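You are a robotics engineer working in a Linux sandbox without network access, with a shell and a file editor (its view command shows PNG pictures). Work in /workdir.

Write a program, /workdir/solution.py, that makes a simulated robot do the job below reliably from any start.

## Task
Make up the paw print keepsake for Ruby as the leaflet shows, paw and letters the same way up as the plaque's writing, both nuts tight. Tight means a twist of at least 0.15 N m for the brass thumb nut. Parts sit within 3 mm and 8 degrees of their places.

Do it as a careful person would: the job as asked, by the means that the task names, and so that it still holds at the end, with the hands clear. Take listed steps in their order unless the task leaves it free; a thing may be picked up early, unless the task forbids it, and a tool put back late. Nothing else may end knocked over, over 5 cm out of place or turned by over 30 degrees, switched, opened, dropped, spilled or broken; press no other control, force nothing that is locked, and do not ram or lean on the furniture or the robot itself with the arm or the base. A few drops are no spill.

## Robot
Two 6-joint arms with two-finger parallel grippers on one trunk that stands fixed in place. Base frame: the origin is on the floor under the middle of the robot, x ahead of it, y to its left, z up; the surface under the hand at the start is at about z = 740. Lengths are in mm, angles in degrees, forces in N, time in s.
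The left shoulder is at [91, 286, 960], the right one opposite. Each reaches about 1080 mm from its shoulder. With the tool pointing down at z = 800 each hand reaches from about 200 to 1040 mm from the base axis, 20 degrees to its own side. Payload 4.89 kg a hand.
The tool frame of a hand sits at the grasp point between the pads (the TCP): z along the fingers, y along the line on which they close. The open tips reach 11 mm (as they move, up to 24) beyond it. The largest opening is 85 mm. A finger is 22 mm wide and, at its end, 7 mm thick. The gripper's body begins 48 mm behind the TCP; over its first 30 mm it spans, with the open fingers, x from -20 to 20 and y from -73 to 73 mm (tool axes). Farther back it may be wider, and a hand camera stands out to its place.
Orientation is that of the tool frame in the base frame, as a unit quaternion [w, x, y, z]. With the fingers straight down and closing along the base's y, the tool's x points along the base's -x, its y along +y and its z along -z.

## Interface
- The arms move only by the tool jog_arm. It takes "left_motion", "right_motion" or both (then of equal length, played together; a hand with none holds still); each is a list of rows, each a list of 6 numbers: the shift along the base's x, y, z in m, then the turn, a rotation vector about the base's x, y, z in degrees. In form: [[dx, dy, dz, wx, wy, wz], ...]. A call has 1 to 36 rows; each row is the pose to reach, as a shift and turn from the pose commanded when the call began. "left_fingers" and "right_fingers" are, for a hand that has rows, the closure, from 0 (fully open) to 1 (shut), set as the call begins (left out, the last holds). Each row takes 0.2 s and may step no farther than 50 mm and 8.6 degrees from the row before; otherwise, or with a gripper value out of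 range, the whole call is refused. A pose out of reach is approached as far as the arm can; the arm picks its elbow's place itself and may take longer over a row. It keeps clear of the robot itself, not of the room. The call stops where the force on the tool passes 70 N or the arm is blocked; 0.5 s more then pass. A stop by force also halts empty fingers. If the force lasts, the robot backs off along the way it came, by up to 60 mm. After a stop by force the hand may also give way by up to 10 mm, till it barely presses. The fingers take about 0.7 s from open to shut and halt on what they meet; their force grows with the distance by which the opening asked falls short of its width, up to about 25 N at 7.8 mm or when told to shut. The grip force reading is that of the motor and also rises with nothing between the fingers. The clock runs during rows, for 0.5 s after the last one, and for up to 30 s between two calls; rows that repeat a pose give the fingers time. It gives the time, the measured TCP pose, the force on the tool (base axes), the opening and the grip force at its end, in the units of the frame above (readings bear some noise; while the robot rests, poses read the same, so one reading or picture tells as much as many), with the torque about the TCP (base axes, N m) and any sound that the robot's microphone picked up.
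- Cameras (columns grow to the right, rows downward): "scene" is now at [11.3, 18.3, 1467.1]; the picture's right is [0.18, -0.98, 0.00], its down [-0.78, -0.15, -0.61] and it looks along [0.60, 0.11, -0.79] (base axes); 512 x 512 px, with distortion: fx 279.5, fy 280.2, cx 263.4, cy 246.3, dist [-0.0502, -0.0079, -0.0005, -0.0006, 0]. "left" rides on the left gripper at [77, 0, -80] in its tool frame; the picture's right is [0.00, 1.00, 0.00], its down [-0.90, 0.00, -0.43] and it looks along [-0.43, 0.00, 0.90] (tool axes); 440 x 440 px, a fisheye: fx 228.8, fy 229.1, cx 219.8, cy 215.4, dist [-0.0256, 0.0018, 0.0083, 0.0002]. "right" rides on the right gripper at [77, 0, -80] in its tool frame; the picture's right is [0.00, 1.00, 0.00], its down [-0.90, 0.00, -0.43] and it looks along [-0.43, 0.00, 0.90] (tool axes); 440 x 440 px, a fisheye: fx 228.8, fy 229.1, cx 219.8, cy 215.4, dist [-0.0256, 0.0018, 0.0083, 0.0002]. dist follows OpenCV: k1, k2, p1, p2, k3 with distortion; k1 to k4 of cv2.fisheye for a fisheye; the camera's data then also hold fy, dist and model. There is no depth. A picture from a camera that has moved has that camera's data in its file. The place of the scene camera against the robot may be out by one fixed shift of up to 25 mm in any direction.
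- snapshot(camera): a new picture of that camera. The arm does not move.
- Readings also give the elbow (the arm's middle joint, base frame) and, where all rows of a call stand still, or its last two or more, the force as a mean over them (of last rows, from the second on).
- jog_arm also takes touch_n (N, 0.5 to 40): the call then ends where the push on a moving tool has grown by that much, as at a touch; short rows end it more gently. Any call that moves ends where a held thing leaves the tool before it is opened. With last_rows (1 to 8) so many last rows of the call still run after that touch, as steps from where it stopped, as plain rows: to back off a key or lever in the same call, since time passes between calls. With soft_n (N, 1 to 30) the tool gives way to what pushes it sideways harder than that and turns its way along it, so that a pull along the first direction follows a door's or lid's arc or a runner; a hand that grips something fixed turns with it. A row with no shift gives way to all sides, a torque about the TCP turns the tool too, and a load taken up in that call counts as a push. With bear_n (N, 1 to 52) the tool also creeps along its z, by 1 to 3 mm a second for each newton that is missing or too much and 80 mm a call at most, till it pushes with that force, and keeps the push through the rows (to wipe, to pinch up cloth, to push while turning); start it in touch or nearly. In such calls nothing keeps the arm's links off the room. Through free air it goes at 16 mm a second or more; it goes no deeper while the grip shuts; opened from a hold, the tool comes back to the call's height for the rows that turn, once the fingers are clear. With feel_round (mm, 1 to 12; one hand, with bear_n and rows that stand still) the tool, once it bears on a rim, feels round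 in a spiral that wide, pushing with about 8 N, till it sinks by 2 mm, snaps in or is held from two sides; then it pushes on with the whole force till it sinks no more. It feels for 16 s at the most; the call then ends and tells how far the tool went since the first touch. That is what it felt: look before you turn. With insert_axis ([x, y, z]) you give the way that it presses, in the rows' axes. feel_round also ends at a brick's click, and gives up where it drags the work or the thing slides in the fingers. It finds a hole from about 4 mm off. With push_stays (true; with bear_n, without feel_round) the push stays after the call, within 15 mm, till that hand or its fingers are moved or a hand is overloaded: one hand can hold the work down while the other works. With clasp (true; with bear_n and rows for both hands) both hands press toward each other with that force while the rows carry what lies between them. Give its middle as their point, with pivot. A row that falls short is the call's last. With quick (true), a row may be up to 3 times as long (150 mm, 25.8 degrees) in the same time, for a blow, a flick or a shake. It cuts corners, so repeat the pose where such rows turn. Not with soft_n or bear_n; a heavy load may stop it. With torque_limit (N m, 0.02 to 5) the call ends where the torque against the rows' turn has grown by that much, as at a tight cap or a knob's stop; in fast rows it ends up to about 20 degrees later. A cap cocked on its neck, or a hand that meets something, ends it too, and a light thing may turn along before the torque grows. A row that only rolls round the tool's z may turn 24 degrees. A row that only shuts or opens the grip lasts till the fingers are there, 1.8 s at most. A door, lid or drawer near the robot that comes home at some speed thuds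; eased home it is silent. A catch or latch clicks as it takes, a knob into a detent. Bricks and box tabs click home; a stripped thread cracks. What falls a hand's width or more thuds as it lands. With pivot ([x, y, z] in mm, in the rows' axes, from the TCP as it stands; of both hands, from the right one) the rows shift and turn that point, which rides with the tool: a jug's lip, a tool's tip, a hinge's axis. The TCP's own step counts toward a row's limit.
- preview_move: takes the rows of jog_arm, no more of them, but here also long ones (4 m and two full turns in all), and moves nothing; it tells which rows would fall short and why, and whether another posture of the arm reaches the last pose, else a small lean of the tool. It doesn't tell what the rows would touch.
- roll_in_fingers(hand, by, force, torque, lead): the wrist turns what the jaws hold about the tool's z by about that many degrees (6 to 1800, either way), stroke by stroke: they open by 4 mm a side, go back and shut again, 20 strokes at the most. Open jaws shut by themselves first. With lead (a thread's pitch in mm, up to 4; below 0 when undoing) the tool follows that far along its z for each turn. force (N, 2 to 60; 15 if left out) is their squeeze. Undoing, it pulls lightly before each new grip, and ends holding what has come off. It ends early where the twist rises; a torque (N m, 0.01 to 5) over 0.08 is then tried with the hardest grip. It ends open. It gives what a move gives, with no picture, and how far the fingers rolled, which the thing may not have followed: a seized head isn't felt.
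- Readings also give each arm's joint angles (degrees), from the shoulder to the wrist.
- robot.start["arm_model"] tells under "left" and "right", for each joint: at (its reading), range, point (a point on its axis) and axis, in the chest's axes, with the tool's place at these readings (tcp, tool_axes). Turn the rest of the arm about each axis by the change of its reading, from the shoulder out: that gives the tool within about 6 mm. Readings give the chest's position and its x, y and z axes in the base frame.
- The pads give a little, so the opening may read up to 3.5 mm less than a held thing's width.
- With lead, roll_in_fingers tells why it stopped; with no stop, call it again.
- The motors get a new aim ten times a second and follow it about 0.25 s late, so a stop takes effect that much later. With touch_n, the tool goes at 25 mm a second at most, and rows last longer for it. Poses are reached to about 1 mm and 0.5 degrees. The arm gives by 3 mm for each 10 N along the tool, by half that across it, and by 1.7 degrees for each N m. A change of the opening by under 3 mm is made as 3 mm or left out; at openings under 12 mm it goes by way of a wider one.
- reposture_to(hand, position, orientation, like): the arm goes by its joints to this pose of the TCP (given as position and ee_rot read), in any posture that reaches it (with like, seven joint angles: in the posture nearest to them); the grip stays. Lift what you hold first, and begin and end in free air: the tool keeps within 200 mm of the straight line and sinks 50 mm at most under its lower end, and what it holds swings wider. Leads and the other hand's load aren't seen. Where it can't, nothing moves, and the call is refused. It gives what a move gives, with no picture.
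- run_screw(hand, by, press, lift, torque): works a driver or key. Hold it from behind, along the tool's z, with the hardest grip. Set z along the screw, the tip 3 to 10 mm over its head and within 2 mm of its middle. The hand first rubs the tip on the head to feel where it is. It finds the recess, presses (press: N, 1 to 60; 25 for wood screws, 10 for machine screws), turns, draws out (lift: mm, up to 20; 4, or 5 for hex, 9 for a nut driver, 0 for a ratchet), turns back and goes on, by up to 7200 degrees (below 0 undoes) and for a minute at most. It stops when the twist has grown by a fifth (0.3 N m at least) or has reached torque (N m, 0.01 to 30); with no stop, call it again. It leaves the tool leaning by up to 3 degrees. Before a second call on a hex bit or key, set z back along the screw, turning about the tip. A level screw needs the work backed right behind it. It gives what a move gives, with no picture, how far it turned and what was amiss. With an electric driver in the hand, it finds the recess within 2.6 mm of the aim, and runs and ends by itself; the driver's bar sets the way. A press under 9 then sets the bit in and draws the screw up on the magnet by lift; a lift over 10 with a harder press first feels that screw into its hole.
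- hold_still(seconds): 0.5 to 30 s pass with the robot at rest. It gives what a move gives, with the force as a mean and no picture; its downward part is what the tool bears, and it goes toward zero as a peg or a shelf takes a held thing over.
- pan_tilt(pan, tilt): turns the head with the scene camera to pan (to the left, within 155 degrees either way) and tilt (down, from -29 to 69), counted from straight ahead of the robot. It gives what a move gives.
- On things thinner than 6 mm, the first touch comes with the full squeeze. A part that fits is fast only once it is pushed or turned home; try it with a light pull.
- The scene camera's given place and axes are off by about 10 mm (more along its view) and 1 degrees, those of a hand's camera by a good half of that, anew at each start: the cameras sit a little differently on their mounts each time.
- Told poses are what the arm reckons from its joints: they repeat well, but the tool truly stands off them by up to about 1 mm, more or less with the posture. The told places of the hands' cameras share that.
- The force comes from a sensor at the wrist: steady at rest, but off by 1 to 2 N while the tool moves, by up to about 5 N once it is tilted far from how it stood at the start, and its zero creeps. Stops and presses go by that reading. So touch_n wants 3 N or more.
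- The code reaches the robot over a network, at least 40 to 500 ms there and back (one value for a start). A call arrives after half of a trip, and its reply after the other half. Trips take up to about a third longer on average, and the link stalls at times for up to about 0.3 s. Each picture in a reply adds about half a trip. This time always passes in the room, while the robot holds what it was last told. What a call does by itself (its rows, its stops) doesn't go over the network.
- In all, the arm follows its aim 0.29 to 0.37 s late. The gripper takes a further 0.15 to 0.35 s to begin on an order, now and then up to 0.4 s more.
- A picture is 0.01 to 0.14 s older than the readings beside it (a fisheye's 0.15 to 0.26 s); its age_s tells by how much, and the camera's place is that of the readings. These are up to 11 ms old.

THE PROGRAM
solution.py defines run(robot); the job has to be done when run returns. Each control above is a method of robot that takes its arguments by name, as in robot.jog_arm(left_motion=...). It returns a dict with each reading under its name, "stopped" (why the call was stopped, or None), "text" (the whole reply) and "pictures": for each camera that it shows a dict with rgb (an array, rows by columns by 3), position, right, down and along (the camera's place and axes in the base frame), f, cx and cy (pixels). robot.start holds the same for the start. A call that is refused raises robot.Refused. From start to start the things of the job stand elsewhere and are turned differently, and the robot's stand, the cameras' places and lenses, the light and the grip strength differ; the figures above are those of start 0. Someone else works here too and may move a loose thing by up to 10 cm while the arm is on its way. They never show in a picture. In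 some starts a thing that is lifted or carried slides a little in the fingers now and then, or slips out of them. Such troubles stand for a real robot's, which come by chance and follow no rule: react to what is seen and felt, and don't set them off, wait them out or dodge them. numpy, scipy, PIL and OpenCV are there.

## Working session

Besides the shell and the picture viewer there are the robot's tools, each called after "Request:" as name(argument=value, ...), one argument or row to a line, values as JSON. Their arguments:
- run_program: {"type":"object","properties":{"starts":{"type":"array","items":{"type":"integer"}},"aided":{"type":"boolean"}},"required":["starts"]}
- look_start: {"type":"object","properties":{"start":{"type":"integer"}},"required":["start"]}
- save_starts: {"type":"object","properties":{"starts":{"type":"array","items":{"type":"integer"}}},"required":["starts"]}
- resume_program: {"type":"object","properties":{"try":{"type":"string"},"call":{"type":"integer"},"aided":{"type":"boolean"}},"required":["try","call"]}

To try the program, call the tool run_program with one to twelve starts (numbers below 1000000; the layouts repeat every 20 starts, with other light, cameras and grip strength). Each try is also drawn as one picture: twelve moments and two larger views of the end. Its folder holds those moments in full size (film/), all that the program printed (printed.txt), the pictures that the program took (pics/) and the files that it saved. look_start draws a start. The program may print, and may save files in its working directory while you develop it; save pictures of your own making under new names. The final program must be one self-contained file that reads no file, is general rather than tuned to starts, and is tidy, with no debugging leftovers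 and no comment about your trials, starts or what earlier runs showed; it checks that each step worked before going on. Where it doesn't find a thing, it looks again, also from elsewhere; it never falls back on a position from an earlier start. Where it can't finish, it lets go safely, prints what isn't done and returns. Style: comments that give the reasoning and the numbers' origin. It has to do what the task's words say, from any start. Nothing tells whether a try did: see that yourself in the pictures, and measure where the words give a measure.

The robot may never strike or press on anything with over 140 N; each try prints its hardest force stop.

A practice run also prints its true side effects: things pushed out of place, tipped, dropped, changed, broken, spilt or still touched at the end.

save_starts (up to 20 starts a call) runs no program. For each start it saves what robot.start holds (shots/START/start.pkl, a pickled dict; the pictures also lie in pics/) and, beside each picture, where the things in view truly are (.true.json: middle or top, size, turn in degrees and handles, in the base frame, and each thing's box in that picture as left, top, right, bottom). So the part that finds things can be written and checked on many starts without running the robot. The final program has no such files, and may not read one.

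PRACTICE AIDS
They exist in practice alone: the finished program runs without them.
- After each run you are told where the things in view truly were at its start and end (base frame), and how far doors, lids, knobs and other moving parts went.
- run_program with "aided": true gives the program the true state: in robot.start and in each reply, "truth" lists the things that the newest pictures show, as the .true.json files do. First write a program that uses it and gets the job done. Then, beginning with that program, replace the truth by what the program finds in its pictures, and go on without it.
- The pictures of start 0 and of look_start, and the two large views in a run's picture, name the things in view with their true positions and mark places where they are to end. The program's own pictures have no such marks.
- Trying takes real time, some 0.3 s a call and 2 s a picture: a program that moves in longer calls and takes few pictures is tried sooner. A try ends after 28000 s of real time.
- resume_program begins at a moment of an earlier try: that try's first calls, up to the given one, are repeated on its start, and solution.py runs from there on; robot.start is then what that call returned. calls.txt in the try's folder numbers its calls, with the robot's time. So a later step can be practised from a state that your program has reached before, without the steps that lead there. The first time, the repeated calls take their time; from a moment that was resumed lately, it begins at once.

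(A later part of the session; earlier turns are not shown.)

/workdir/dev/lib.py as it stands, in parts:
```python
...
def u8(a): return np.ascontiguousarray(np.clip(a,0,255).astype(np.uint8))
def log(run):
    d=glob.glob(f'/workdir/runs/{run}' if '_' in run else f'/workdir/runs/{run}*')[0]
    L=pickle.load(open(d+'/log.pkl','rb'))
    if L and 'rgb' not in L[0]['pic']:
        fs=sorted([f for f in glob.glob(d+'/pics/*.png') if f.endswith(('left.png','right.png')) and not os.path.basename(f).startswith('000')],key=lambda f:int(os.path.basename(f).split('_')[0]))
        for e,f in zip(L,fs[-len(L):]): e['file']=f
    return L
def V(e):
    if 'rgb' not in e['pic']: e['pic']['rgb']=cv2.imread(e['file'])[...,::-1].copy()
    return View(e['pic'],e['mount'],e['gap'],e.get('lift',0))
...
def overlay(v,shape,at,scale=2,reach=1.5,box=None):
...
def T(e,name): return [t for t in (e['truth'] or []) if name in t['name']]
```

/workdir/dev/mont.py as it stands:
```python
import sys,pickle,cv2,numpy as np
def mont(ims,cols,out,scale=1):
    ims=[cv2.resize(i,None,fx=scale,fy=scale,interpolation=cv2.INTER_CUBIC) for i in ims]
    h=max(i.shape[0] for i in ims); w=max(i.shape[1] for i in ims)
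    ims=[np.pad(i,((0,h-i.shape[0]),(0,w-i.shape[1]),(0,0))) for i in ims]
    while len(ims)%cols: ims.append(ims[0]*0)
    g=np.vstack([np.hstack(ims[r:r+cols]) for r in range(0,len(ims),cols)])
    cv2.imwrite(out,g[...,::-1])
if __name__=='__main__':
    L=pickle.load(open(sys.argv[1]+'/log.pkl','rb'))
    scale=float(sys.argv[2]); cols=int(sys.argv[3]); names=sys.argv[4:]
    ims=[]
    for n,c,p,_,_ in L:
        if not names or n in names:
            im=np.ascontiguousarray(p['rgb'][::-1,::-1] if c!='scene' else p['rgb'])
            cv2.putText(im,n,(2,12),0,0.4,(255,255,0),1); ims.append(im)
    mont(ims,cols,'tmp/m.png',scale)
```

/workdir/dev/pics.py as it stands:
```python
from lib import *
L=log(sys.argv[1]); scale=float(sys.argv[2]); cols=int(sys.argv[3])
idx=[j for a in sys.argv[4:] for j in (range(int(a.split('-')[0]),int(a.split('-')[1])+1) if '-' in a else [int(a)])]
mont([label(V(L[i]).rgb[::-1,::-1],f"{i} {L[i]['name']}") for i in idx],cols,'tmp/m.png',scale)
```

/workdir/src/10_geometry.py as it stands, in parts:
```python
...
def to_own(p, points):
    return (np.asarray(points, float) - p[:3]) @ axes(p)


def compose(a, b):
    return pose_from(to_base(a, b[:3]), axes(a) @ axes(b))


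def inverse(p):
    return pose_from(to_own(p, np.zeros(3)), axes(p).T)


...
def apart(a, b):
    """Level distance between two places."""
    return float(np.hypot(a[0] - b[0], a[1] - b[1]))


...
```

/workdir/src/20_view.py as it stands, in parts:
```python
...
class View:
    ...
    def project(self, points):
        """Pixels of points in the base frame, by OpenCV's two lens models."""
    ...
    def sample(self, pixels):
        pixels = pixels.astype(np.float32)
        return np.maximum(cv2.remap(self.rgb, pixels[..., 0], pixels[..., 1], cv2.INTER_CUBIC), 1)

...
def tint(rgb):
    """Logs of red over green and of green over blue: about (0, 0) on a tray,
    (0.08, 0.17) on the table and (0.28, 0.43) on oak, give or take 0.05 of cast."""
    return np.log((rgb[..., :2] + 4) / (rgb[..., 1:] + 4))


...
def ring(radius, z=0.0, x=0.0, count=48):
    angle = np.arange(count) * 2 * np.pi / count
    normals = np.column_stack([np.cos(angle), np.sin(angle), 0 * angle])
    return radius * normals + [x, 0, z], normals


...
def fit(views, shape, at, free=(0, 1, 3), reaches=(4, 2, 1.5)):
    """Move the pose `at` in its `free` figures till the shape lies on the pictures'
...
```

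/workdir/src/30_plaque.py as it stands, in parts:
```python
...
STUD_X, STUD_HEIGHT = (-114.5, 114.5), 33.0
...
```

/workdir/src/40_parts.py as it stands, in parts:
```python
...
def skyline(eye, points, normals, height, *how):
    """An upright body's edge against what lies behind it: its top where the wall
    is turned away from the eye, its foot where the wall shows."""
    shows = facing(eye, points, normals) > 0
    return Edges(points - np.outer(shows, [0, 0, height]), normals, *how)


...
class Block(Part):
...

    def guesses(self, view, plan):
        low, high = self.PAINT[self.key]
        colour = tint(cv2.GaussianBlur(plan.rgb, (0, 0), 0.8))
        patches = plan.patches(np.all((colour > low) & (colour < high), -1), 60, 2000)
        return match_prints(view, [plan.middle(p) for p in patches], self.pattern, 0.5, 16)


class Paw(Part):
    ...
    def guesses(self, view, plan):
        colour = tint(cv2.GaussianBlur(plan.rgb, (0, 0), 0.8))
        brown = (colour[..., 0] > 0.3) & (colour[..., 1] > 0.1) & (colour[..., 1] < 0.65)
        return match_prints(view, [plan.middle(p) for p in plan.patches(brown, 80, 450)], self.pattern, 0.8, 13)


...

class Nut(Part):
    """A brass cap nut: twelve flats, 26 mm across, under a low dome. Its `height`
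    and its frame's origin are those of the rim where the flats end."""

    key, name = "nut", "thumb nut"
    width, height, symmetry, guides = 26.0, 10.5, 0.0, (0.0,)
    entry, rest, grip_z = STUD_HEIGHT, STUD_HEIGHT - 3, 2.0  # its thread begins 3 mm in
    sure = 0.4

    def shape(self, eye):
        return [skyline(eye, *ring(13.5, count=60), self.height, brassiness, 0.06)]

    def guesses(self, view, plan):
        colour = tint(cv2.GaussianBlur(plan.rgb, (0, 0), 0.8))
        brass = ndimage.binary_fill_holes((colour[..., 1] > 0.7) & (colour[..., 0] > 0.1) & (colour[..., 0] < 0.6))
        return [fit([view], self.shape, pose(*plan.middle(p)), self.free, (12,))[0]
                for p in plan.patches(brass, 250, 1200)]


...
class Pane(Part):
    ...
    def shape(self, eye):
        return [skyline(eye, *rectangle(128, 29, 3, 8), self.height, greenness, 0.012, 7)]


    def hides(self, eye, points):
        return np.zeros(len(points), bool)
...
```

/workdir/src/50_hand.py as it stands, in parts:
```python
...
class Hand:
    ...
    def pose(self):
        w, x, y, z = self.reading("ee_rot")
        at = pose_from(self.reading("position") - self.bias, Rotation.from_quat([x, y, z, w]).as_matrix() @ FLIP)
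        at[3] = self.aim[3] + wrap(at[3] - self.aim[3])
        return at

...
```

```bash
cd /workdir; cat src/60_job.py
```

```text
# ---------------------------------------------------------------------------
# The job
# ---------------------------------------------------------------------------

CARRY_Z = PLAQUE_Z + STUD_HEIGHT + 6  # a carried part's foot: just over the studs
RAILS = 14.0  # the pane lies on two rails in its tray, this far above the table
NUT_SEAT = Spacer.height + Pane.height  # a tight nut's foot above the plaque
TRIES = 6


class Job:
    def __init__(self, robot):
        self.robot = robot
        self.left, self.right = Hand(robot, "left"), Hand(robot, "right")
        self.plaque = self.work_spot = None
        self.trays = {}  # each hand's tray, as points all over it
        self.letters = [(Paw(), POCKET_X["paw"])] + [(Block(c), POCKET_X[c]) for c in "RUBY"]
        self.hardware = [(Spacer(), x) for x in STUD_X] + [(Pane(), 0.0)] + [(Nut(), x) for x in STUD_X]
        self.done = []  # (part, its seat's x on the plaque)
        self.taken = {}  # for each hand that holds a part: the part and the grip that took it

    def run(self):
        self.survey()
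        self.insist(self.left, self.bring_plaque)
        for part, x in self.letters:
            self.insist(self.left, self.install, part, x)
        self.park(self.left)
        self.insist(self.right, self.calibrate)
        for part, x in self.hardware:
            self.insist(self.right, self.install, part, x)
        self.insist(self.right, self.tighten, self.left)
        self.insist(self.left, self.tighten, self.right)

    def insist(self, hand, step, *details):
        """Do a step; after a trouble, let go and begin it anew."""
        for self.attempt in range(TRIES):
            try:
                return step(hand, *details)
            except Trouble as trouble:
                print(f"Try {self.attempt + 1} of {TRIES}: {trouble}.")
                self.let_go(hand)
        raise Trouble(f"{TRIES} tries at one step failed")

    def park(self, hand):
        """Out of the head camera's view and the other hand's way."""
        hand.rise(CLEAR_Z + 40)
        hand.move(pose(450, 560 * hand.out, 1020))

    # -- The table ----------------------------------------------------------

    def survey(self):
        """Find the plaque and the trays with the head camera."""
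        self.park(self.left)
        self.park(self.right)
        for pan, tilt in ((5, 42), (20, 48), (-10, 48), (5, 32), (5, 55)):
            self.robot.pan_tilt(pan=pan, tilt=tilt)
            view = View(self.robot.snapshot(camera="scene")["pictures"]["scene"])
            self.plaque, (trays, table) = spot_plaque(view, (750, 0), (450, 750)), spot_trays(view)
            if self.plaque is not None and len(trays) == 2:
                break
        else:
            raise Trouble("the plaque and its two trays are not to be seen")
        # The head camera may be out by several cm; the plaque, seen by hand, tells by how much.
        rough = self.plaque
        self.find_plaque(self.left)
        shift = self.plaque[:3] - rough[:3]
        self.trays = {self.left: trays[0] + shift, self.right: trays[1] + shift}
        # Both hands work well midway between the trays. The plaque needs 143 mm to turn in.
        y = np.mean([tray[:, 1].mean() for tray in self.trays.values()])
        tray_front = min(np.percentile(tray[:, 0], 1) for tray in self.trays.values())
        table_front = np.percentile((table + shift)[np.abs(table[:, 1] - y) < 150, 0], 1)
        self.work_spot = pose(max(tray_front - 160, table_front + 70), y, PLAQUE_Z, -90)
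        dbg('survey', rough, self.plaque, self.work_spot, tray_front, table_front)  # dev

    # -- The plaque ---------------------------------------------------------

    def plaque_shape(self):
        return plaque_shape([part.key for part, x in self.letters if (part, x) not in self.done])

    def find_plaque(self, hand):
        """Look for the plaque from high up, round where it last was."""
        for dx, dy, z in ((0, 0, 930), (-80, 0, 1000), (0, 120, 1000), (0, -120, 1000)):
            hand.travel(hand.within_reach(pose(self.plaque[0] + 20 + dx, self.plaque[1] + dy, z)))
            view = hand.look()
            at = spot_plaque(view, view.eye, (320, 320))
            if at is not None:
                at, share = fit([view], plaque_shape(()), at, (0, 1, 2, 3), (12, 6, 3, 1.5))
                dbg('find_plaque', at, share)  # dev
                at = way_up(view, at) if share > 0.4 else None
            if at is not None:
                self.plaque = pose(*at[:2], PLAQUE_Z, wrap(at[3]))
                return
        raise Trouble("the plaque is not to be seen")

    def calibrate(self, hand):
        """Fix the hand camera's true mount and the plaque's pose, both to about 0.2 mm."""
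        self.find_plaque(hand)
        views = []
        for dx, yaw, lean in ((-20, -hand.yaw, 0), (-20, 0, 0), (-40, 0, 20), (-20, hand.yaw, 0)):
            hand.travel(hand.within_reach(pose(self.plaque[0] + dx, self.plaque[1], 860, yaw, lean)))
            views.append(hand.look())
        mount, at, share = calibrate(views, self.plaque, self.plaque_shape())
        dbg('calibrate', mount, at, share)  # dev
        if share < 0.6:
            raise Trouble("the views of the plaque disagree")
        hand.mount, self.plaque = mount, raised(at, PLAQUE_Z - at[2])
        hand.add_lift(PLAQUE_Z - at[2])

    def track_plaque(self, view):
        """Bring the plaque's pose up to date; False if it is no longer there."""
        shape = self.plaque_shape()
        at, share = fit([view], shape, self.plaque, reaches=(6, 3, 1.5))
        # The long sides fit wherever the plaque has slid along them, so the cross edges must too.
        crosswise = fit([view], lambda eye: [e.only(np.abs(e.normals[:, 0]) > 0.7) for e in shape(eye)], at, (), (1.5,))[1]
        dbg('track', at - self.plaque, share, crosswise)  # dev
        if min(share, crosswise) < 0.5:
            return False
        self.plaque = at
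        return True

    def come_over(self, hand, goal, clear=CLEAR_Z, step=40.0):
        """Go to goal(), a pose that depends on the plaque's, and look. If someone has
        moved the plaque, find it again and follow it."""
        for _ in range(3):
            hand.travel(goal(), clear, step)
            view = hand.look()
            if self.track_plaque(view):
                return view
            self.find_plaque(hand)
        raise Trouble("the plaque is not where it was seen")

    def bring_plaque(self, hand):
        """Slide the plaque to the work spot, where both hands reach all of it. It is too
        wide for the jaws, so they pinch the wall between a letter's pocket and its edge."""
        self.calibrate(hand)
        if apart(self.plaque, self.work_spot) < 30 and abs(wrap(self.plaque[3] - self.work_spot[3])) < 10:
            return
        wall, middle = PLAQUE_HALF[1] - SQUARE_HALF, (PLAQUE_HALF[1] + SQUARE_HALF) / 2
        depth = tip_reach(wall) - 4  # the TCP above the plaque, with the tips 4 mm in
        grips = [pose(POCKET_X[c], middle * side, depth, yaw) for c in "RUBY" for side in (1, -1) for yaw in (0, 180)]
        grips = [g for g in grips if abs(compose(self.plaque, g)[3]) < 135]
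        grips.sort(key=lambda g: abs(compose(self.plaque, g)[3] - compose(self.work_spot, g)[3]) + abs(g[0]))
        grip = next((g for g in grips if hand.reaches(raised(compose(self.plaque, g), 50))), None)
        if grip is None:
            raise Trouble("the plaque is out of reach")
        hand.set_gap(wall + 10)
        self.come_over(hand, lambda: raised(compose(self.plaque, grip), 50))
        start = compose(self.plaque, grip)
        hand.move(raised(start, 10), 20)
        if hand.lower(start[2]) > 1.5:
            raise Trouble("the fingers did not get into the plaque's pocket")
        hand.set_gap(0)
        if abs(hand.gap - wall + 1) > 3:
            raise Trouble("the fingers missed the plaque's wall")
        # First straight out from between the trays, then round.
        pulled = raised(start, 0) + pose(self.work_spot[0] - self.plaque[0], 0, 0)
        self.plaque = self.work_spot.copy()
        hand.move(pulled, 20)
        hand.move(compose(self.work_spot, grip), 20)
        self.let_go(hand)
        self.calibrate(hand)
        if apart(self.plaque, self.work_spot) > 30 or abs(wrap(self.plaque[3] - self.work_spot[3])) > 10:
            raise Trouble("the plaque is not at the work spot")

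    # -- Taking a part ------------------------------------------------------

    def loose(self, view, part):
        """Sightings of a kind of part, but for those that are in their seats."""
        floor = TABLE_Z + (RAILS if isinstance(part, Pane) else TRAY_FLOOR)
        seats = [to_base(self.plaque, [x, 0, 0]) for other, x in self.done if other.key == part.key]
        return [at for at in part.sightings(view, view.eye, 220, floor) if all(apart(at, s) > 30 for s in seats)]

    def find(self, hand, part):
        """A loose part's rough pose and the view that shows it. The hand looks over
        its tray first, then between there and the plaque, then all round."""
        tray = self.trays[hand].mean(0)
        between = (tray + self.plaque[:3]) / 2
        places = [tray, between, self.plaque[:3]] + [tray + d for d in ((-130, 0, 0), (0, -130, 0), (0, 130, 0), (100, 0, 0))]
        for place in places:
            # The camera stands 77 mm behind the TCP and sees a little more ahead than behind.
            hand.travel(hand.within_reach(pose(place[0], place[1] - 55 * hand.out, 915, hand.yaw)))
            hand.set_gap(85) if hand.gap < 80 else None
            view = hand.look()
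            found = self.loose(view, part)
            dbg('find', part.key, found)  # dev
            if found:
                return found[self.attempt % len(found)], view
        raise Trouble(f"the {part.name} is not to be seen")

    def grip_on(self, part, at, yaw, lean):
        """The hand's pose that takes a part. A leaning finger's corner is its lowest point."""
        tips = to_base(pose(*at[:3], yaw), [-part.grip_x, 0, part.grip_z - part.height + 11 * np.sin(np.radians(lean))])
        return compose(pose(*tips, yaw, lean), pose(0, 0, tip_reach(part.width)))

    def choose_grip(self, hand, part, at):
        """A yaw and a lean with which the hand reaches the part and can seat it."""
        turns = (0, 180) if part.symmetry else (0, 30, -30, 60, -60, 90, -90)
        yaws = [wrap((at[3] if part.symmetry else hand.yaw) + turn) for turn in turns]
        ways = [(yaw, lean) for yaw in yaws for lean in (0, 12, 24) if abs(yaw) < 135]
        ways.sort(key=lambda way: abs(way[0] - hand.yaw) + 3 * way[1])
        for yaw, lean in ways:
            # With room to spare, so that the arm is not at full stretch.
            if hand.reaches(self.grip_on(part, at, yaw, lean) + pose(8, 0, 45)):
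                return yaw, lean
        raise Trouble(f"the {part.name} is out of reach")

    def pick(self, hand, part):
        """Take a part. Gives its pose in the hand's frame."""
        at, view = self.find(hand, part)
        yaw, lean = self.choose_grip(hand, part, at)
        # One view from straight above and one from the side together give its height too.
        hand.travel(hand.within_reach(pose(*to_base(pose(*at[:3], yaw), [77, 0, 0])[:2], CLEAR_Z, yaw)))
        views = [hand.look()]
        at = fit(views, part.shape, at, part.free, (10, 5, 2))[0]
        hand.travel(raised(self.grip_on(part, at, yaw, lean), 35))
        views.append(hand.look())
        at, share = fit(views, part.shape, at, part.free + (2,), (8, 4, 2, 1.5))
        dbg('located', at, share, yaw, lean)  # dev
        if share < part.sure:
            raise Trouble(f"the {part.name} is not where it was seen")
        if part.symmetry:
            yaw += wrap(at[3] - yaw, 180)
        grip = self.grip_on(part, at, yaw, lean)
        hand.set_gap(part.width + 16)
        hand.move(raised(grip, part.height), 20)
        if hand.lower(grip[2]) > 1.5:
            raise Trouble(f"the fingers met something beside the {part.name}")
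        hand.set_gap(0)
        self.taken[hand] = (part, hand.aim)
        if not self.holds(hand, part):
            raise Trouble(f"the fingers missed the {part.name}")
        view = hand.look()
        gripped, share = fit([view], part.shape, at, part.free)
        dbg('gripped', gripped - at, share, compose(inverse(view.hand), gripped), hand.gap)  # dev
        return compose(inverse(view.hand), gripped)

    def holds(self, hand, part):
        return -3.5 < hand.gap - part.width < 1.5  # the pads give by up to 3.5 mm

    def let_go(self, hand):
        """Leave the hand empty, open and clear. A part goes back where it came from."""
        part, grip = self.taken.pop(hand, (None, None))
        if part and self.holds(hand, part):
            hand.travel(raised(grip, 12), CARRY_Z + 50, 25)
            hand.lower(grip[2] - 1)
        if hand.gap < 80:
            hand.set_gap(hand.gap + 12)
        hand.rise(CLEAR_Z)

    # -- Seating a part -----------------------------------------------------

    def install(self, hand, part, x):
        """Take a part and put it in its seat, at that x on the plaque."""
        held = self.pick(hand, part)
        half_turns = (0, 180) if part.symmetry < 360 else (0,)
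        turn = min(half_turns, key=lambda t: abs(compose(self.plaque + pose(0, 0, 0, t), inverse(held))[3] - hand.yaw))

        def goal(foot):
            return compose(compose(self.plaque, pose(x, 0, foot + part.height, turn)), inverse(held))

        if not part.symmetry:
            held[3] = 0
        high = goal(CARRY_Z - PLAQUE_Z)[2]
        for foot in sorted({CARRY_Z - PLAQUE_Z, part.entry + 6}, reverse=True):
            view = self.come_over(hand, lambda: goal(foot), high, 25)
            if not self.holds(hand, part):
                raise Trouble(f"the {part.name} slipped out")
            now, share = fit([view], part.shape, compose(view.hand, held), part.free)
            slide = to_own(view.hand, now[:3]) - held[:3]
            dbg('hover', slide, wrap(now[3] - compose(view.hand, held)[3]), share, hand.gap)  # dev
            if share < part.sure or np.linalg.norm(slide) > 1.2:
                raise Trouble(f"the {part.name} slid in the fingers")
        guides = to_base(held, [[g, 0, -part.height] for g in part.guides])
        for dx, dy in ((0, 0), (0, 0), (0.7, 0), (-0.7, 0), (0, 0.7), (0, -0.7)):
            hand.settle(goal(part.entry + 1.5) + pose(dx, dy, 0), guides)
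            short = hand.lower(goal(part.rest)[2] - 1) - 1
            dbg('lowered', short, hand.pose - goal(part.rest))  # dev
            if short < 1.2:
                break
            hand.rise(goal(part.entry + 3)[2])
            self.track_plaque(hand.look())
        else:
            raise Trouble(f"the {part.name} does not go into its seat")
        del self.taken[hand]
        if isinstance(part, Nut):
            self.run_down(hand)
        else:
            hand.set_gap(part.width + 12)
        self.done.append((part, x))
        hand.rise(hand.aim[2] + 40)
        view = hand.look()
        self.track_plaque(view)
        seat = compose(self.plaque, pose(x, 0, (NUT_SEAT if isinstance(part, Nut) else part.rest) + part.height))
        at, share = fit([view], part.shape, seat, part.free)
        dbg('seated', at - seat, share)  # dev

    # -- The nuts -----------------------------------------------------------

    def run_down(self, hand):
        """Spin a nut down till it bears on the pane, six turns away. The twist is kept
        well under the 0.17 N m at which the loose plaque would turn along."""
        for _ in range(5):
            seated = hand.screw(720, 0.1)
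            dbg('screw', seated, hand.pose, hand.reply['fingers rolled'], hand.reply['stopped'])  # dev
            if seated:
                return
        raise Trouble("the thumb nut does not draw tight")

    def tighten(self, hand, helper):
        """Tighten the nut on the hand's side, while the helper keeps the plaque from turning."""
        nut, x = Nut(), -STUD_X[1] * hand.out
        self.park(hand)
        # The helper's fingers straddle the pane's other end, their tips halfway down the spacer.
        brace = pose(77 * hand.out, 0, Spacer.height / 2 + tip_reach(Pane.width), helper.yaw + 90)
        helper.set_gap(Pane.width + 16)
        self.come_over(helper, lambda: raised(compose(self.plaque, brace), 45))
        helper.move(raised(compose(self.plaque, brace), 22), 20)
        if helper.lower(compose(self.plaque, brace)[2]) > 1.5:
            raise Trouble("the fingers did not get round the pane")
        helper.set_gap(Pane.width + 3)

        def grip():
            return self.grip_on(nut, compose(self.plaque, pose(x, 0, NUT_SEAT + nut.height)), hand.yaw, 0)

        hand.set_gap(nut.width + 16)
        self.come_over(hand, lambda: raised(grip(), 35), CLEAR_Z + 40)
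        hand.settle(raised(grip(), 14), [[0, 0, 0]])
        if hand.lower(grip()[2]) > 1.5:
            raise Trouble("the fingers did not get round the thumb nut")
        # The pads ride over the nut's corners at about 0.25 N m, which limits the first
        # stroke. The second one then has to meet a twist well over the 0.15 N m asked for.
        hand.screw(90, 0.35)
        dbg('ratchet', hand.pose, hand.reply['fingers rolled'], hand.reply['stopped'])  # dev
        tight = hand.screw(90, 0.2)
        dbg('tight', tight, hand.pose, hand.reply['fingers rolled'], hand.reply['stopped'])  # dev
        tight = tight or hand.screw(90, 0.17)
        self.let_go(hand)
        self.let_go(helper)
        if not tight:
            raise Trouble("the thumb nut did not show its twist")


def run(robot):
    job = Job(robot)
    try:
        job.run()
        print("The keepsake is made up and both nuts are tight.")
    except Trouble as trouble:
        print(f"Not finished: {trouble}.")
    for hand in (job.left, job.right):
        job.let_go(hand)
        job.park(hand)
```

```bash
cd /workdir; cat dev/e14.py dev/e13.py; cat runs/017_start21/printed.txt; python3 dev/pics.py 017_start21 1.2 3 0-4
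```

```text
def run(robot):
    robot=Spy(robot); R=Hand(robot,'right'); R.mount=np.array([0.92,0.12,-3.41,0.16,-0.58,0.86]); R.add_lift(0.12)
    L=Hand(robot,'left'); L.mount=np.array([-4.35,5.8,-0.61,0.12,0.67,-0.05])
    R.move(pose(600,100,1000,90))
    n=np.array([600,100,975.])
    for d in (260,200,160):
        t=pose(0,0,0,-90,64.5); t[:3]=n+[0,d,0]-to_base(t,CAMERA_AT)
        print(L.go(t)); L.look()
    pickle.dump(LOG, open('log.pkl', 'wb'))
def run(robot):
    robot=Spy(robot); R=Hand(robot,'right'); R.mount=np.array([0.92,0.12,-3.41,0.16,-0.58,0.86]); R.add_lift(0.12)
    S=[(Paw(),pose(-65.58,0.09,10,1.86)),(Block('R'),pose(-12.29,.36,12.5,.66)),(Block('U'),pose(18.85,.3,12.5,.25))]
    at=pose(569.8,73.57,760,-90.39); out=open('dbg.txt','w')
    def track(at):
        v=R.look(); return fit([v],plaque_shape(S,[(Nut(),compose(inverse(at),compose(v.hand,pose(0,0,-15))))]),at)[0]
    at=track(at)
    p=compose(at,pose(-90,0,0)); R.move(pose(*p[:2],822,90),10); R.lower(800); print('pane touch',R.pose,file=out); z0=R.pose[2]; R.rise(z0+15)
    for dx,dy in [(0,d) for d in (0,1,-1,2,-2,3,-3,4,-4)]+[(d,0) for d in (1,-1,2,-2,3,-3)]:
        p=compose(at,pose(-114.5,0,0)); g=pose(p[0]+dx,p[1]+dy,z0+10.5,90)
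        R.settle(g,[[0,0,-25]]); e=R.pose-g; R.lower(z0+4); q=R.pose; f=R.reading('force')
        R.rise(z0+15); new=track(at)
        print(dx,dy,'err',e[:2],'foot',round(q[2]-z0+24,2),'xy',q[:2]-g[:2],'F',f,'plaque moved',(new-at)[[0,1,3]],R.gap,file=out); at=new
    out.close(); pickle.dump(LOG, open('log.pkl', 'wb'))
None
None
None
```

View /workdir/tmp/m.png

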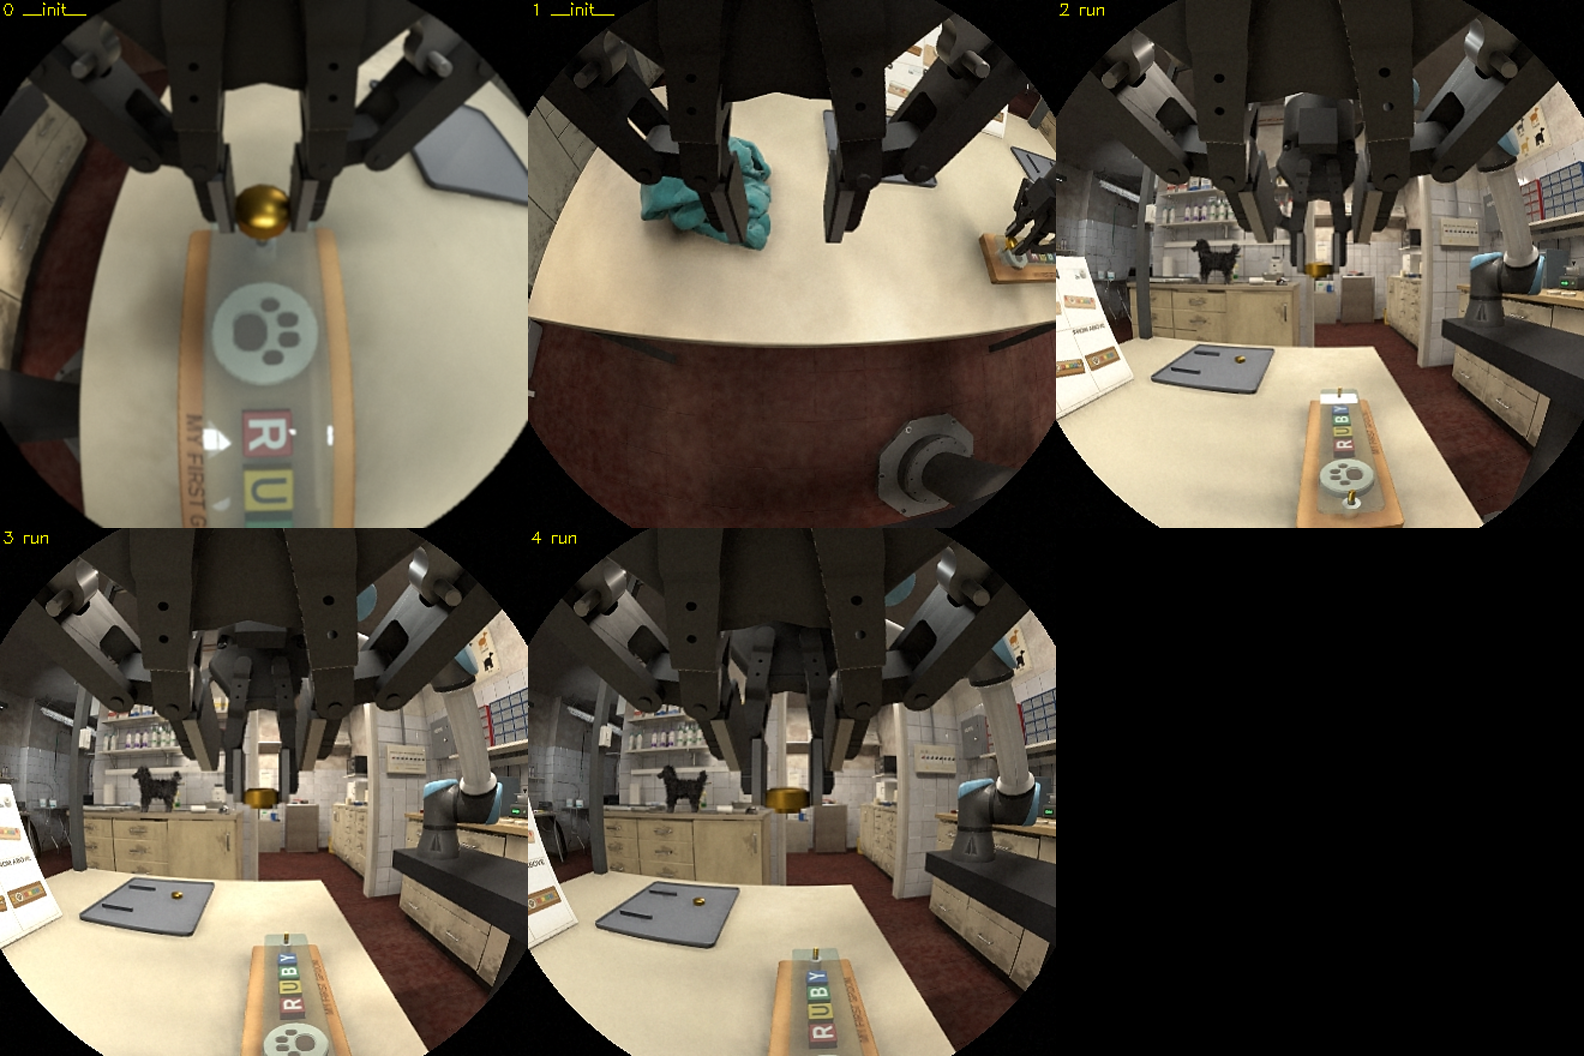

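```bash
cd /workdir; cat > dev/t25.py <<'E'
from lib import *
L=log('017_start21')
ims=[]
for i in (3,4):
    v=V(L[i])
    # plane x-z at y=100
    xs=np.arange(570,630,0.08); zs=np.arange(1000,960,-0.08)
    X,Z=np.meshgrid(xs,zs); P=np.dstack([X,0*X+100,Z])
    im=u8(v.sample(v.project(P))*1.3)
    for z in range(960,1000,5): cv2.putText(im,str(z),(0,int((1000-z)/0.08)),0,0.4,(255,0,0),1); cv2.line(im,(30,int((1000-z)/0.08)),(60,int((1000-z)/0.08)),(255,0,0))
    for x in range(570,630,5): cv2.putText(im,str(x),(int((x-570)/0.08),490),0,0.4,(255,0,0),1); cv2.line(im,(int((x-570)/0.08),460),(int((x-570)/0.08),480),(255,0,0))
    ims.append(im); print(v.eye)
mont(ims,2,'tmp/m.png',1)
E
python3 dev/t25.py
```

```text
[595.94 300.89 980.99]
[595.74 260.4  981.5 ]
```

View /workdir/tmp/m.png

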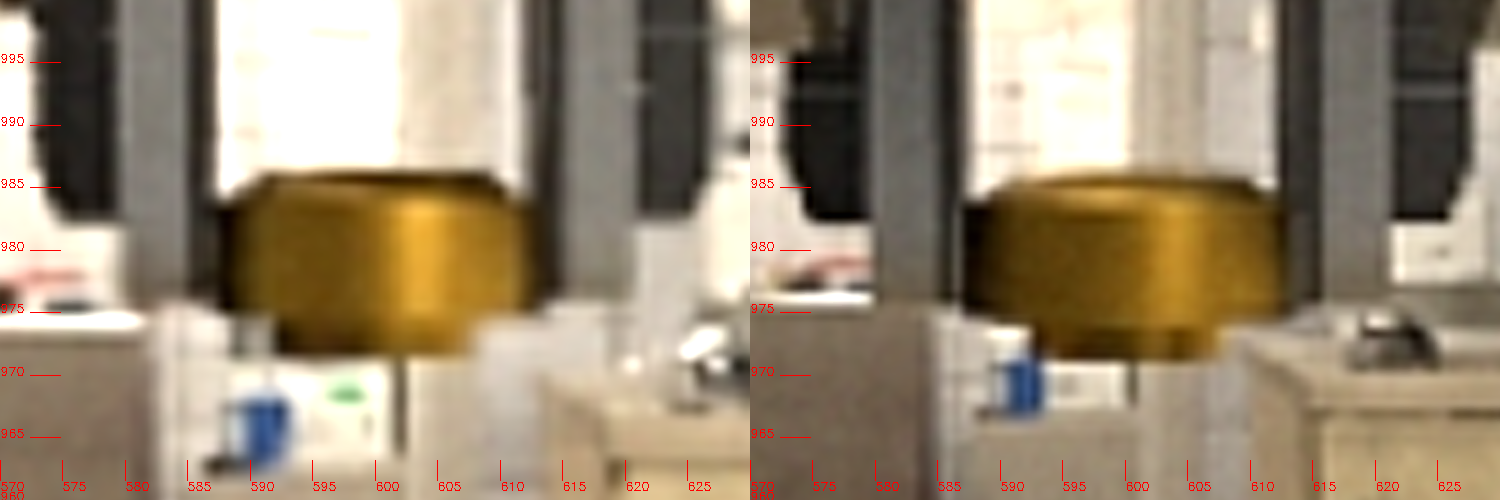

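```bash
cd /workdir; python3 - <<'E'
import re
s=open('src/40_parts.py').read()
old=s[s.index('class Nut(Part):'):s.index('    def guesses(self, view, plan):\n        colour = tint(cv2.GaussianBlur(plan.rgb, (0, 0), 0.8))\n        brass')]
new='''class Nut(Part):
    """A brass cap nut: a 3 mm boss, then twelve flats, 26 mm across and 9 high, then
    a low dome. Its `height` and its frame's origin are those of the flats' upper rim."""

    key, name = "nut", "thumb nut"
    width, height, symmetry, guides = 26.0, 12.0, 0.0, (0.0,)
    entry, rest, grip_z = STUD_HEIGHT, STUD_HEIGHT - 3.3, 3.0  # its thread begins 3.3 mm in
    sure = 0.4

    def shape(self, eye):
        return [skyline(eye, *ring(13.3, count=60), 9, brassiness, 0.06)]

'''
s=s.replace(old,new)
s=s.replace('''self.height, greenness, 0.012, 7)]


    def hides''','''self.height, greenness, 0.012, 7)]

    def hides''')
open('src/40_parts.py','w').write(s)
E
for r in 013_start0 014_start23 015_start21; do python3 - <<E
import sys; sys.path.insert(0,'dev')
from lib import *
L=log('$r'); print('$r',len(L),[ (i,e['name']) for i,e in enumerate(L)][-16:])
E
done; ls runs/014_start23 runs/013_start0; cat dev/t22.py dev/t23.py dev/t24.py
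```

```text
014_start23 3 [(0, 'tray'), (1, 'plaque'), (2, 'tray')]
015_start21 154 [(138, 'come_over'), (139, 'find_plaque'), (140, 'come_over'), (141, 'find_plaque'), (142, 'come_over'), (143, 'find_plaque'), (144, 'find'), (145, 'pick'), (146, 'pick'), (147, 'pick'), (148, 'come_over'), (149, 'find_plaque'), (150, 'come_over'), (151, 'find_plaque'), (152, 'come_over'), (153, 'find_plaque')]
runs/013_start0:
calls.txt
film
film.png
pics
printed.txt
solution.py

runs/014_start23:
calls.txt
film
film.png
left.npy
log.pkl
pics
printed.txt
right.npy
solution.py
from lib import *
L=log('015_start21'); vs=[V(L[i]) for i in range(76,80)]
mount,at,q=calibrate(vs,L[76]['plaque'],plaque_shape(())); print(mount,at,q)
for p in [Paw()]+[Block(c) for c in 'RUBY']:
    s=compose(at,pose(POCKET_X[p.key],0,p.height-7)); a,q=fit(vs,p.shape,s,(0,1,2,3)); print(p.key,compose(inverse(s),a),q)
for i in (34,46,53,64,74):
    v=V(L[i]); at=L[i+1]['plaque']
    for p in [Paw()]+[Block(c) for c in 'RUBY']:
        if p.key in [k for k,x in L[i]['done']]:
            s=compose(at,pose(POCKET_X[p.key],0,p.height-7)); a,q=fit([v],p.shape,s,(0,1,3)); print(i,p.key,compose(inverse(s),a)[[0,1,3]],round(q,2),end=' | ')
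    print()
from lib import *
L=log('015_start21'); vs=[V(L[i]) for i in range(76,80)]
mount,at,q=calibrate(vs,L[76]['plaque'],plaque_outline); print(mount,at,q)
S=[]
for p in [Paw()]+[Block(c) for c in 'RUBY']:
    s=compose(at,pose(POCKET_X[p.key],0,p.height-7)); a,q=fit(vs,p.shape,s,(0,1,3)); S.append((p,compose(inverse(at),a))); print(p.key,S[-1][1],q)
print(calibrate(vs,L[76]['plaque'],plaque_shape(S)))
held={18:(Paw(),-12.4),20:(Paw(),-12.4),33:(Paw(),-12.3),39:(Block('R'),-14),44:(Block('R'),-14),45:(Block('R'),-14),51:(Block('U'),-14),52:(Block('U'),-14),58:(Block('B'),-14),60:(Block('B'),-14),63:(Block('B'),-14),69:(Block('Y'),-14),70:(Block('Y'),-14),72:(Block('Y'),-14),84:(Spacer(),-12.8),91:(Spacer(),-12.5),97:(Pane(),-10),98:(Pane(),-10),104:(Nut(),-15),106:(Nut(),-15),128:(Nut(),-15),138:(Nut(),-15),140:(Nut(),-15)}
ims=[]
for i,(p,z) in held.items():
    v=V(L[i]); a0=pose(569.2,73.2,760,-90.35); keys=[k for k,x in L[i]['done']]
    sh=plaque_shape([s for s in S if s[0].key in keys],[(p,compose(inverse(a0),compose(v.hand,pose(0,0,z))))])
    a,q=fit([v],sh,a0,reaches=(6,3,1.5)); cw=lambda eye: [e.only(np.abs(e.normals[:, 0]) > 0.7) for e in sh(eye)]
    bad=[]
    for d in (5,10,20,31,62,-10,-31):
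        b,qq=fit([v],sh,a0+pose(0,d,0),reaches=(6,3,1.5)); bad.append(f"{b[1]-a[1]:.0f}:{qq:.2f}/{fit([v],cw,b,(),(1.5,))[1]:.2f}")
    print(i,p.key,a[[0,1,3]],round(q,2),round(fit([v],cw,a,(),(1.5,))[1],2),*bad)
    if i in (18,70,84,97,104,140): ims.append(overlay(v,sh,a,1.2))
mont(ims,3,'tmp/m.png',1)
from lib import *
L=log('016_start21'); p=Nut(); ims=[]
for i,e in enumerate(L[1:]):
    v=V(e); a,q=fit([v],p.shape,compose(v.hand,pose(0,0,-17.85)),(0,1),(8,4,2,1.5)); print(i,to_own(v.hand,a[:3]),round(q,2),v.gap)
    if i in (0,3,5,6,11,15): ims.append(overlay(v,p.shape,a,7,box=36))
mont(ims,3,'tmp/m.png',1)Traceback (most recent call last):
  File "<stdin>", line 3, in <module>
  File "/workdir/dev/lib.py", line 9, in log
    L=pickle.load(open(d+'/log.pkl','rb'))
                  ~~~~^^^^^^^^^^^^^^^^^^^
FileNotFoundError: [Errno 2] No such file or directory: '/workdir/runs/013_start0/log.pkl'
```

```bash
cd /workdir; cat > dev/t26.py <<'E'
from lib import *
L=log('015_start21'); p=Nut(); ims=[]
for i in range(100,150):
    if L[i]['name']=='pick' and L[i-1]['name']=='find':
        vs=[V(L[i]),V(L[i+1])]; ts=T(L[i],'nut')
        t=min(ts,key=lambda t: apart(t.get('middle',t.get('top')),vs[0].eye)); c=t.get('middle',t.get('top'))
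        a0,q0=fit(vs[:1],p.shape,pose(*c[:2],756),(0,1),(10,5,2))
        a,q=fit(vs,p.shape,a0,(0,1,2),(8,4,2,1.5))
        g=V(L[i+2]); b,qq=fit([g],p.shape,a,(0,1))
        h=[k for k in range(i+3,min(i+6,len(L))) if L[k]['name']=='come_over']
        s=''
        held=compose(inverse(g.hand),b)
        if h:
            v=V(L[h[0]]); n,qn=fit([v],p.shape,compose(v.hand,held),(0,1)); s=f'{to_own(v.hand,n[:3])} {qn:.2f}'
        print(i,c,'nadir',a0[:2]-c[:2],round(q0,2),'two',a[:3]-[*c[:2],756],round(q,2),'gripped',(b-a)[:2],round(qq,2),held[:3],s)
        if len(ims)<8: ims+= [overlay(vs[0],p.shape,a,6,box=32),overlay(vs[1],p.shape,a,6,box=32),overlay(g,p.shape,b,6,box=32),overlay(v,p.shape,n,6,box=32)]
print(ts)
mont(ims,4,'tmp/m.png',1)
E
python3 dev/t26.py
```

```text
Traceback (most recent call last):
  File "/workdir/dev/t26.py", line 6, in <module>
    t=min(ts,key=lambda t: apart(t.get('middle',t.get('top')),vs[0].eye)); c=t.get('middle',t.get('top'))
  File "/workdir/dev/t26.py", line 6, in <lambda>
    t=min(ts,key=lambda t: apart(t.get('middle',t.get('top')),vs[0].eye)); c=t.get('middle',t.get('top'))
                           ~~~~~^^^^^^^^^^^^^^^^^^^^^^^^^^^^^^^^^^^^^^^^
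  File "/workdir/src/10_geometry.py", line 57, in apart
    return float(np.hypot(a[0] - b[0], a[1] - b[1]))
                          ~^^^
TypeError: 'NoneType' object is not subscriptable
```

View /workdir/tmp/m.png

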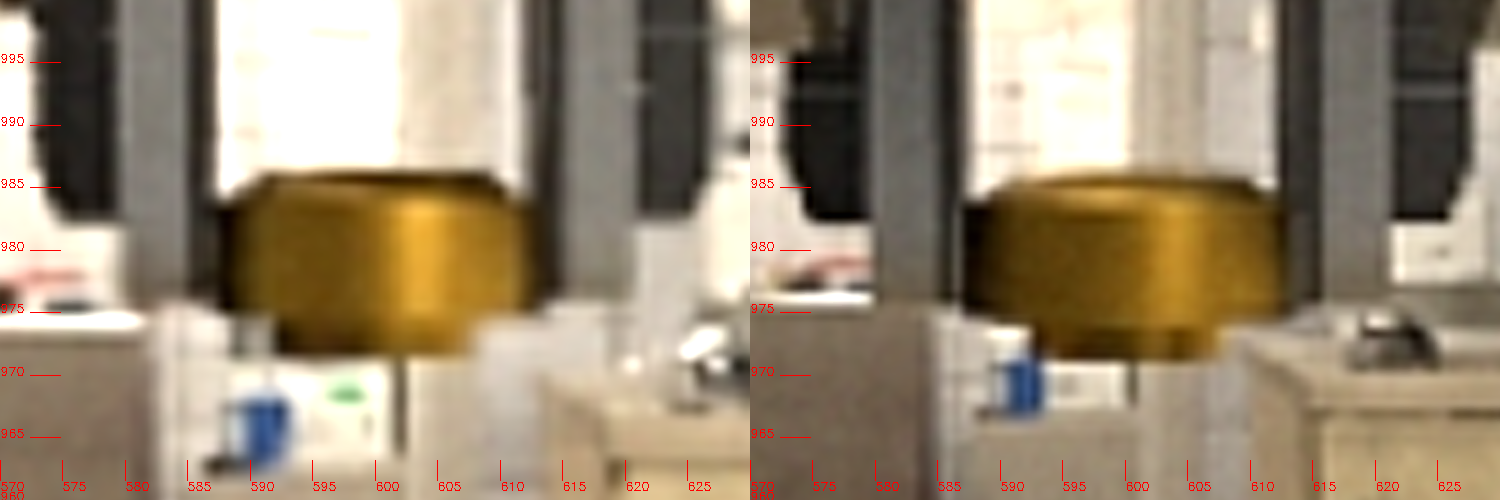

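```bash
cd /workdir; python3 - <<E
import sys; sys.path.insert(0,'dev')
from lib import *
L=log('015_start21')
for t in L[100]['truth']: print(t)
E
```

```text
{'name': 'oak plaque', 'centre': [569.0, 75.0, 767.0], 'size': [270.0, 96.0, 53.0], 'yaw': -90.0, 'tilt': 0, 'foot_top_z': [740.0, 793.0]}
{'name': 'paw cast', 'centre': [570.0, 140.0, 761.0], 'size': [56.0, 56.0, 17.0], 'yaw': -89.0, 'tilt': 0, 'foot_top_z': [753.0, 770.0]}
{'name': 'red letter block', 'centre': [570.0, 87.0, 762.0], 'size': [24.0, 24.0, 19.0], 'yaw': -90.0, 'tilt': 0, 'foot_top_z': [753.0, 772.0]}
{'name': 'yellow letter block', 'centre': [569.0, 56.0, 762.0], 'size': [24.0, 24.0, 19.0], 'yaw': -90.0, 'tilt': 0, 'foot_top_z': [753.0, 772.0]}
{'name': 'green letter block', 'centre': [569.0, 25.0, 762.0], 'size': [24.0, 24.0, 19.0], 'yaw': -91.0, 'tilt': 0, 'foot_top_z': [753.0, 772.0]}
{'name': 'blue letter block', 'centre': [569.0, -6.0, 762.0], 'size': [24.0, 24.0, 19.0], 'yaw': -90.0, 'tilt': 0, 'foot_top_z': [753.0, 772.0]}
{'name': 'acrylic pane', 'centre': [570.0, 75.0, 780.0], 'size': [256.0, 58.0, 8.0], 'yaw': -90.0, 'tilt': 0, 'foot_top_z': [776.0, 784.0]}
{'name': 'spacer sleeve', 'centre': [569.0, -40.0, 768.0], 'size': [16.0, 16.0, 16.0], 'yaw': 91.0, 'tilt': 0, 'foot_top_z': [760.0, 776.0]}
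{'name': 'spacer sleeve', 'centre': [569.0, 189.0, 768.0], 'size': [16.0, 16.0, 16.0], 'yaw': -88.0, 'tilt': 0, 'foot_top_z': [760.0, 776.0]}
{'name': 'brass thumb nut', 'centre': [804.0, -276.0, 751.0], 'size': [27.0, 27.0, 14.0], 'yaw': -88.0, 'tilt': 0, 'foot_top_z': [744.0, 758.0]}
{'name': 'brass thumb nut', 'centre': [806.0, -337.0, 751.0], 'size': [27.0, 27.0, 14.0], 'yaw': -88.0, 'tilt': 0, 'foot_top_z': [744.0, 758.0]}
{'name': 'keepsake parts tray', 'centre': [847.0, -244.0, 747.0], 'size': [290.0, 240.0, 14.0], 'yaw': -88.0, 'tilt': 0, 'foot_top_z': [740.0, 754.0]}
{'name': 'teal t-shirt', 'centre': [684.0, 696.0, 786.0], 'corners': [[779.0, 616.0, 745.0], [802.0, 742.0, 750.0], [598.0, 783.0, 808.0], [582.0, 601.0, 755.0]], 'top_z': 881.0, 'own_corners': [[641.0, 597.0, 742.0], [660.0, 630.0, 741.0], [724.0, 599.0, 770.0], [710.0, 600.0, 744.0]], 'lies_open': 0.13, 'neck': [706.0, 755.0, 819.0]}
{'name': 'keepsake leaflet', 'centre': [1105.0, 115.0, 873.0], 'size': [420.0, 193.0, 265.0], 'yaw': -92.0, 'tilt': 0, 'foot_top_z': [740.0, 1005.0]}
```

```bash
cd /workdir; sed -i "s/t.get('middle',t.get('top'))/t['centre']/g" dev/t26.py; python3 dev/t26.py | cut -c1-220
```

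```text
101 [806.0, -337.0, 751.0] nadir [ 0.92 -1.98] 0.73 two [ 0.55 -1.99  1.78] 0.7 gripped [0.34 0.03] 0.85 [  0.08  -0.1  -14.91] [  0.63  -0.28 -14.91] 0.56
111 [804.0, -276.0, 751.0] nadir [ 0.66 -0.94] 0.85 two [ 0.22 -0.96  1.63] 0.72 gripped [-0.27 -0.05] 0.77 [ -0.3   -0.04 -15.04] 
115 [806.0, -337.0, 751.0] nadir [ 1.39 -1.48] 0.75 two [ 0.72 -1.7   1.84] 0.52 gripped [ 0.29 -0.06] 0.63 [ -0.14  -0.13 -14.72] [  0.68  -0.45 -14.72] 0.60
125 [803.0, -276.0, 751.0] nadir [ 0.87 -0.83] 0.83 two [-0.04 -0.97  2.02] 0.55 gripped [ 0.32 -0.54] 0.76 [ -0.75  -0.32 -14.31] [ -0.05  -0.57 -14.31] 0.53
135 [807.0, -337.0, 751.0] nadir [ 1.4  -1.18] 0.63 two [ 0.84 -1.4   2.  ] 0.58 gripped [ 0.08 -0.02] 0.83 [ -0.51  -0.28 -14.38] [ -1.4    0.17 -14.38] 0.41
145 [803.0, -275.0, 751.0] nadir [ 1.75 -1.66] 0.63 two [ 1.08 -2.02  2.14] 0.57 gripped [-0.27 -0.34] 0.8 [ -0.32  -0.3  -14.97] [ -2.18   0.68 -14.97] 0.43
[{'name': 'brass thumb nut', 'centre': [803.0, -275.0, 751.0], 'size': [27.0, 27.0, 14.0], 'yaw': -76.0, 'tilt': 0, 'foot_top_z': [744.0, 758.0]}, {'name': 'brass thumb nut', 'centre': [808.0, -337.0, 751.0], 'size': [27
```

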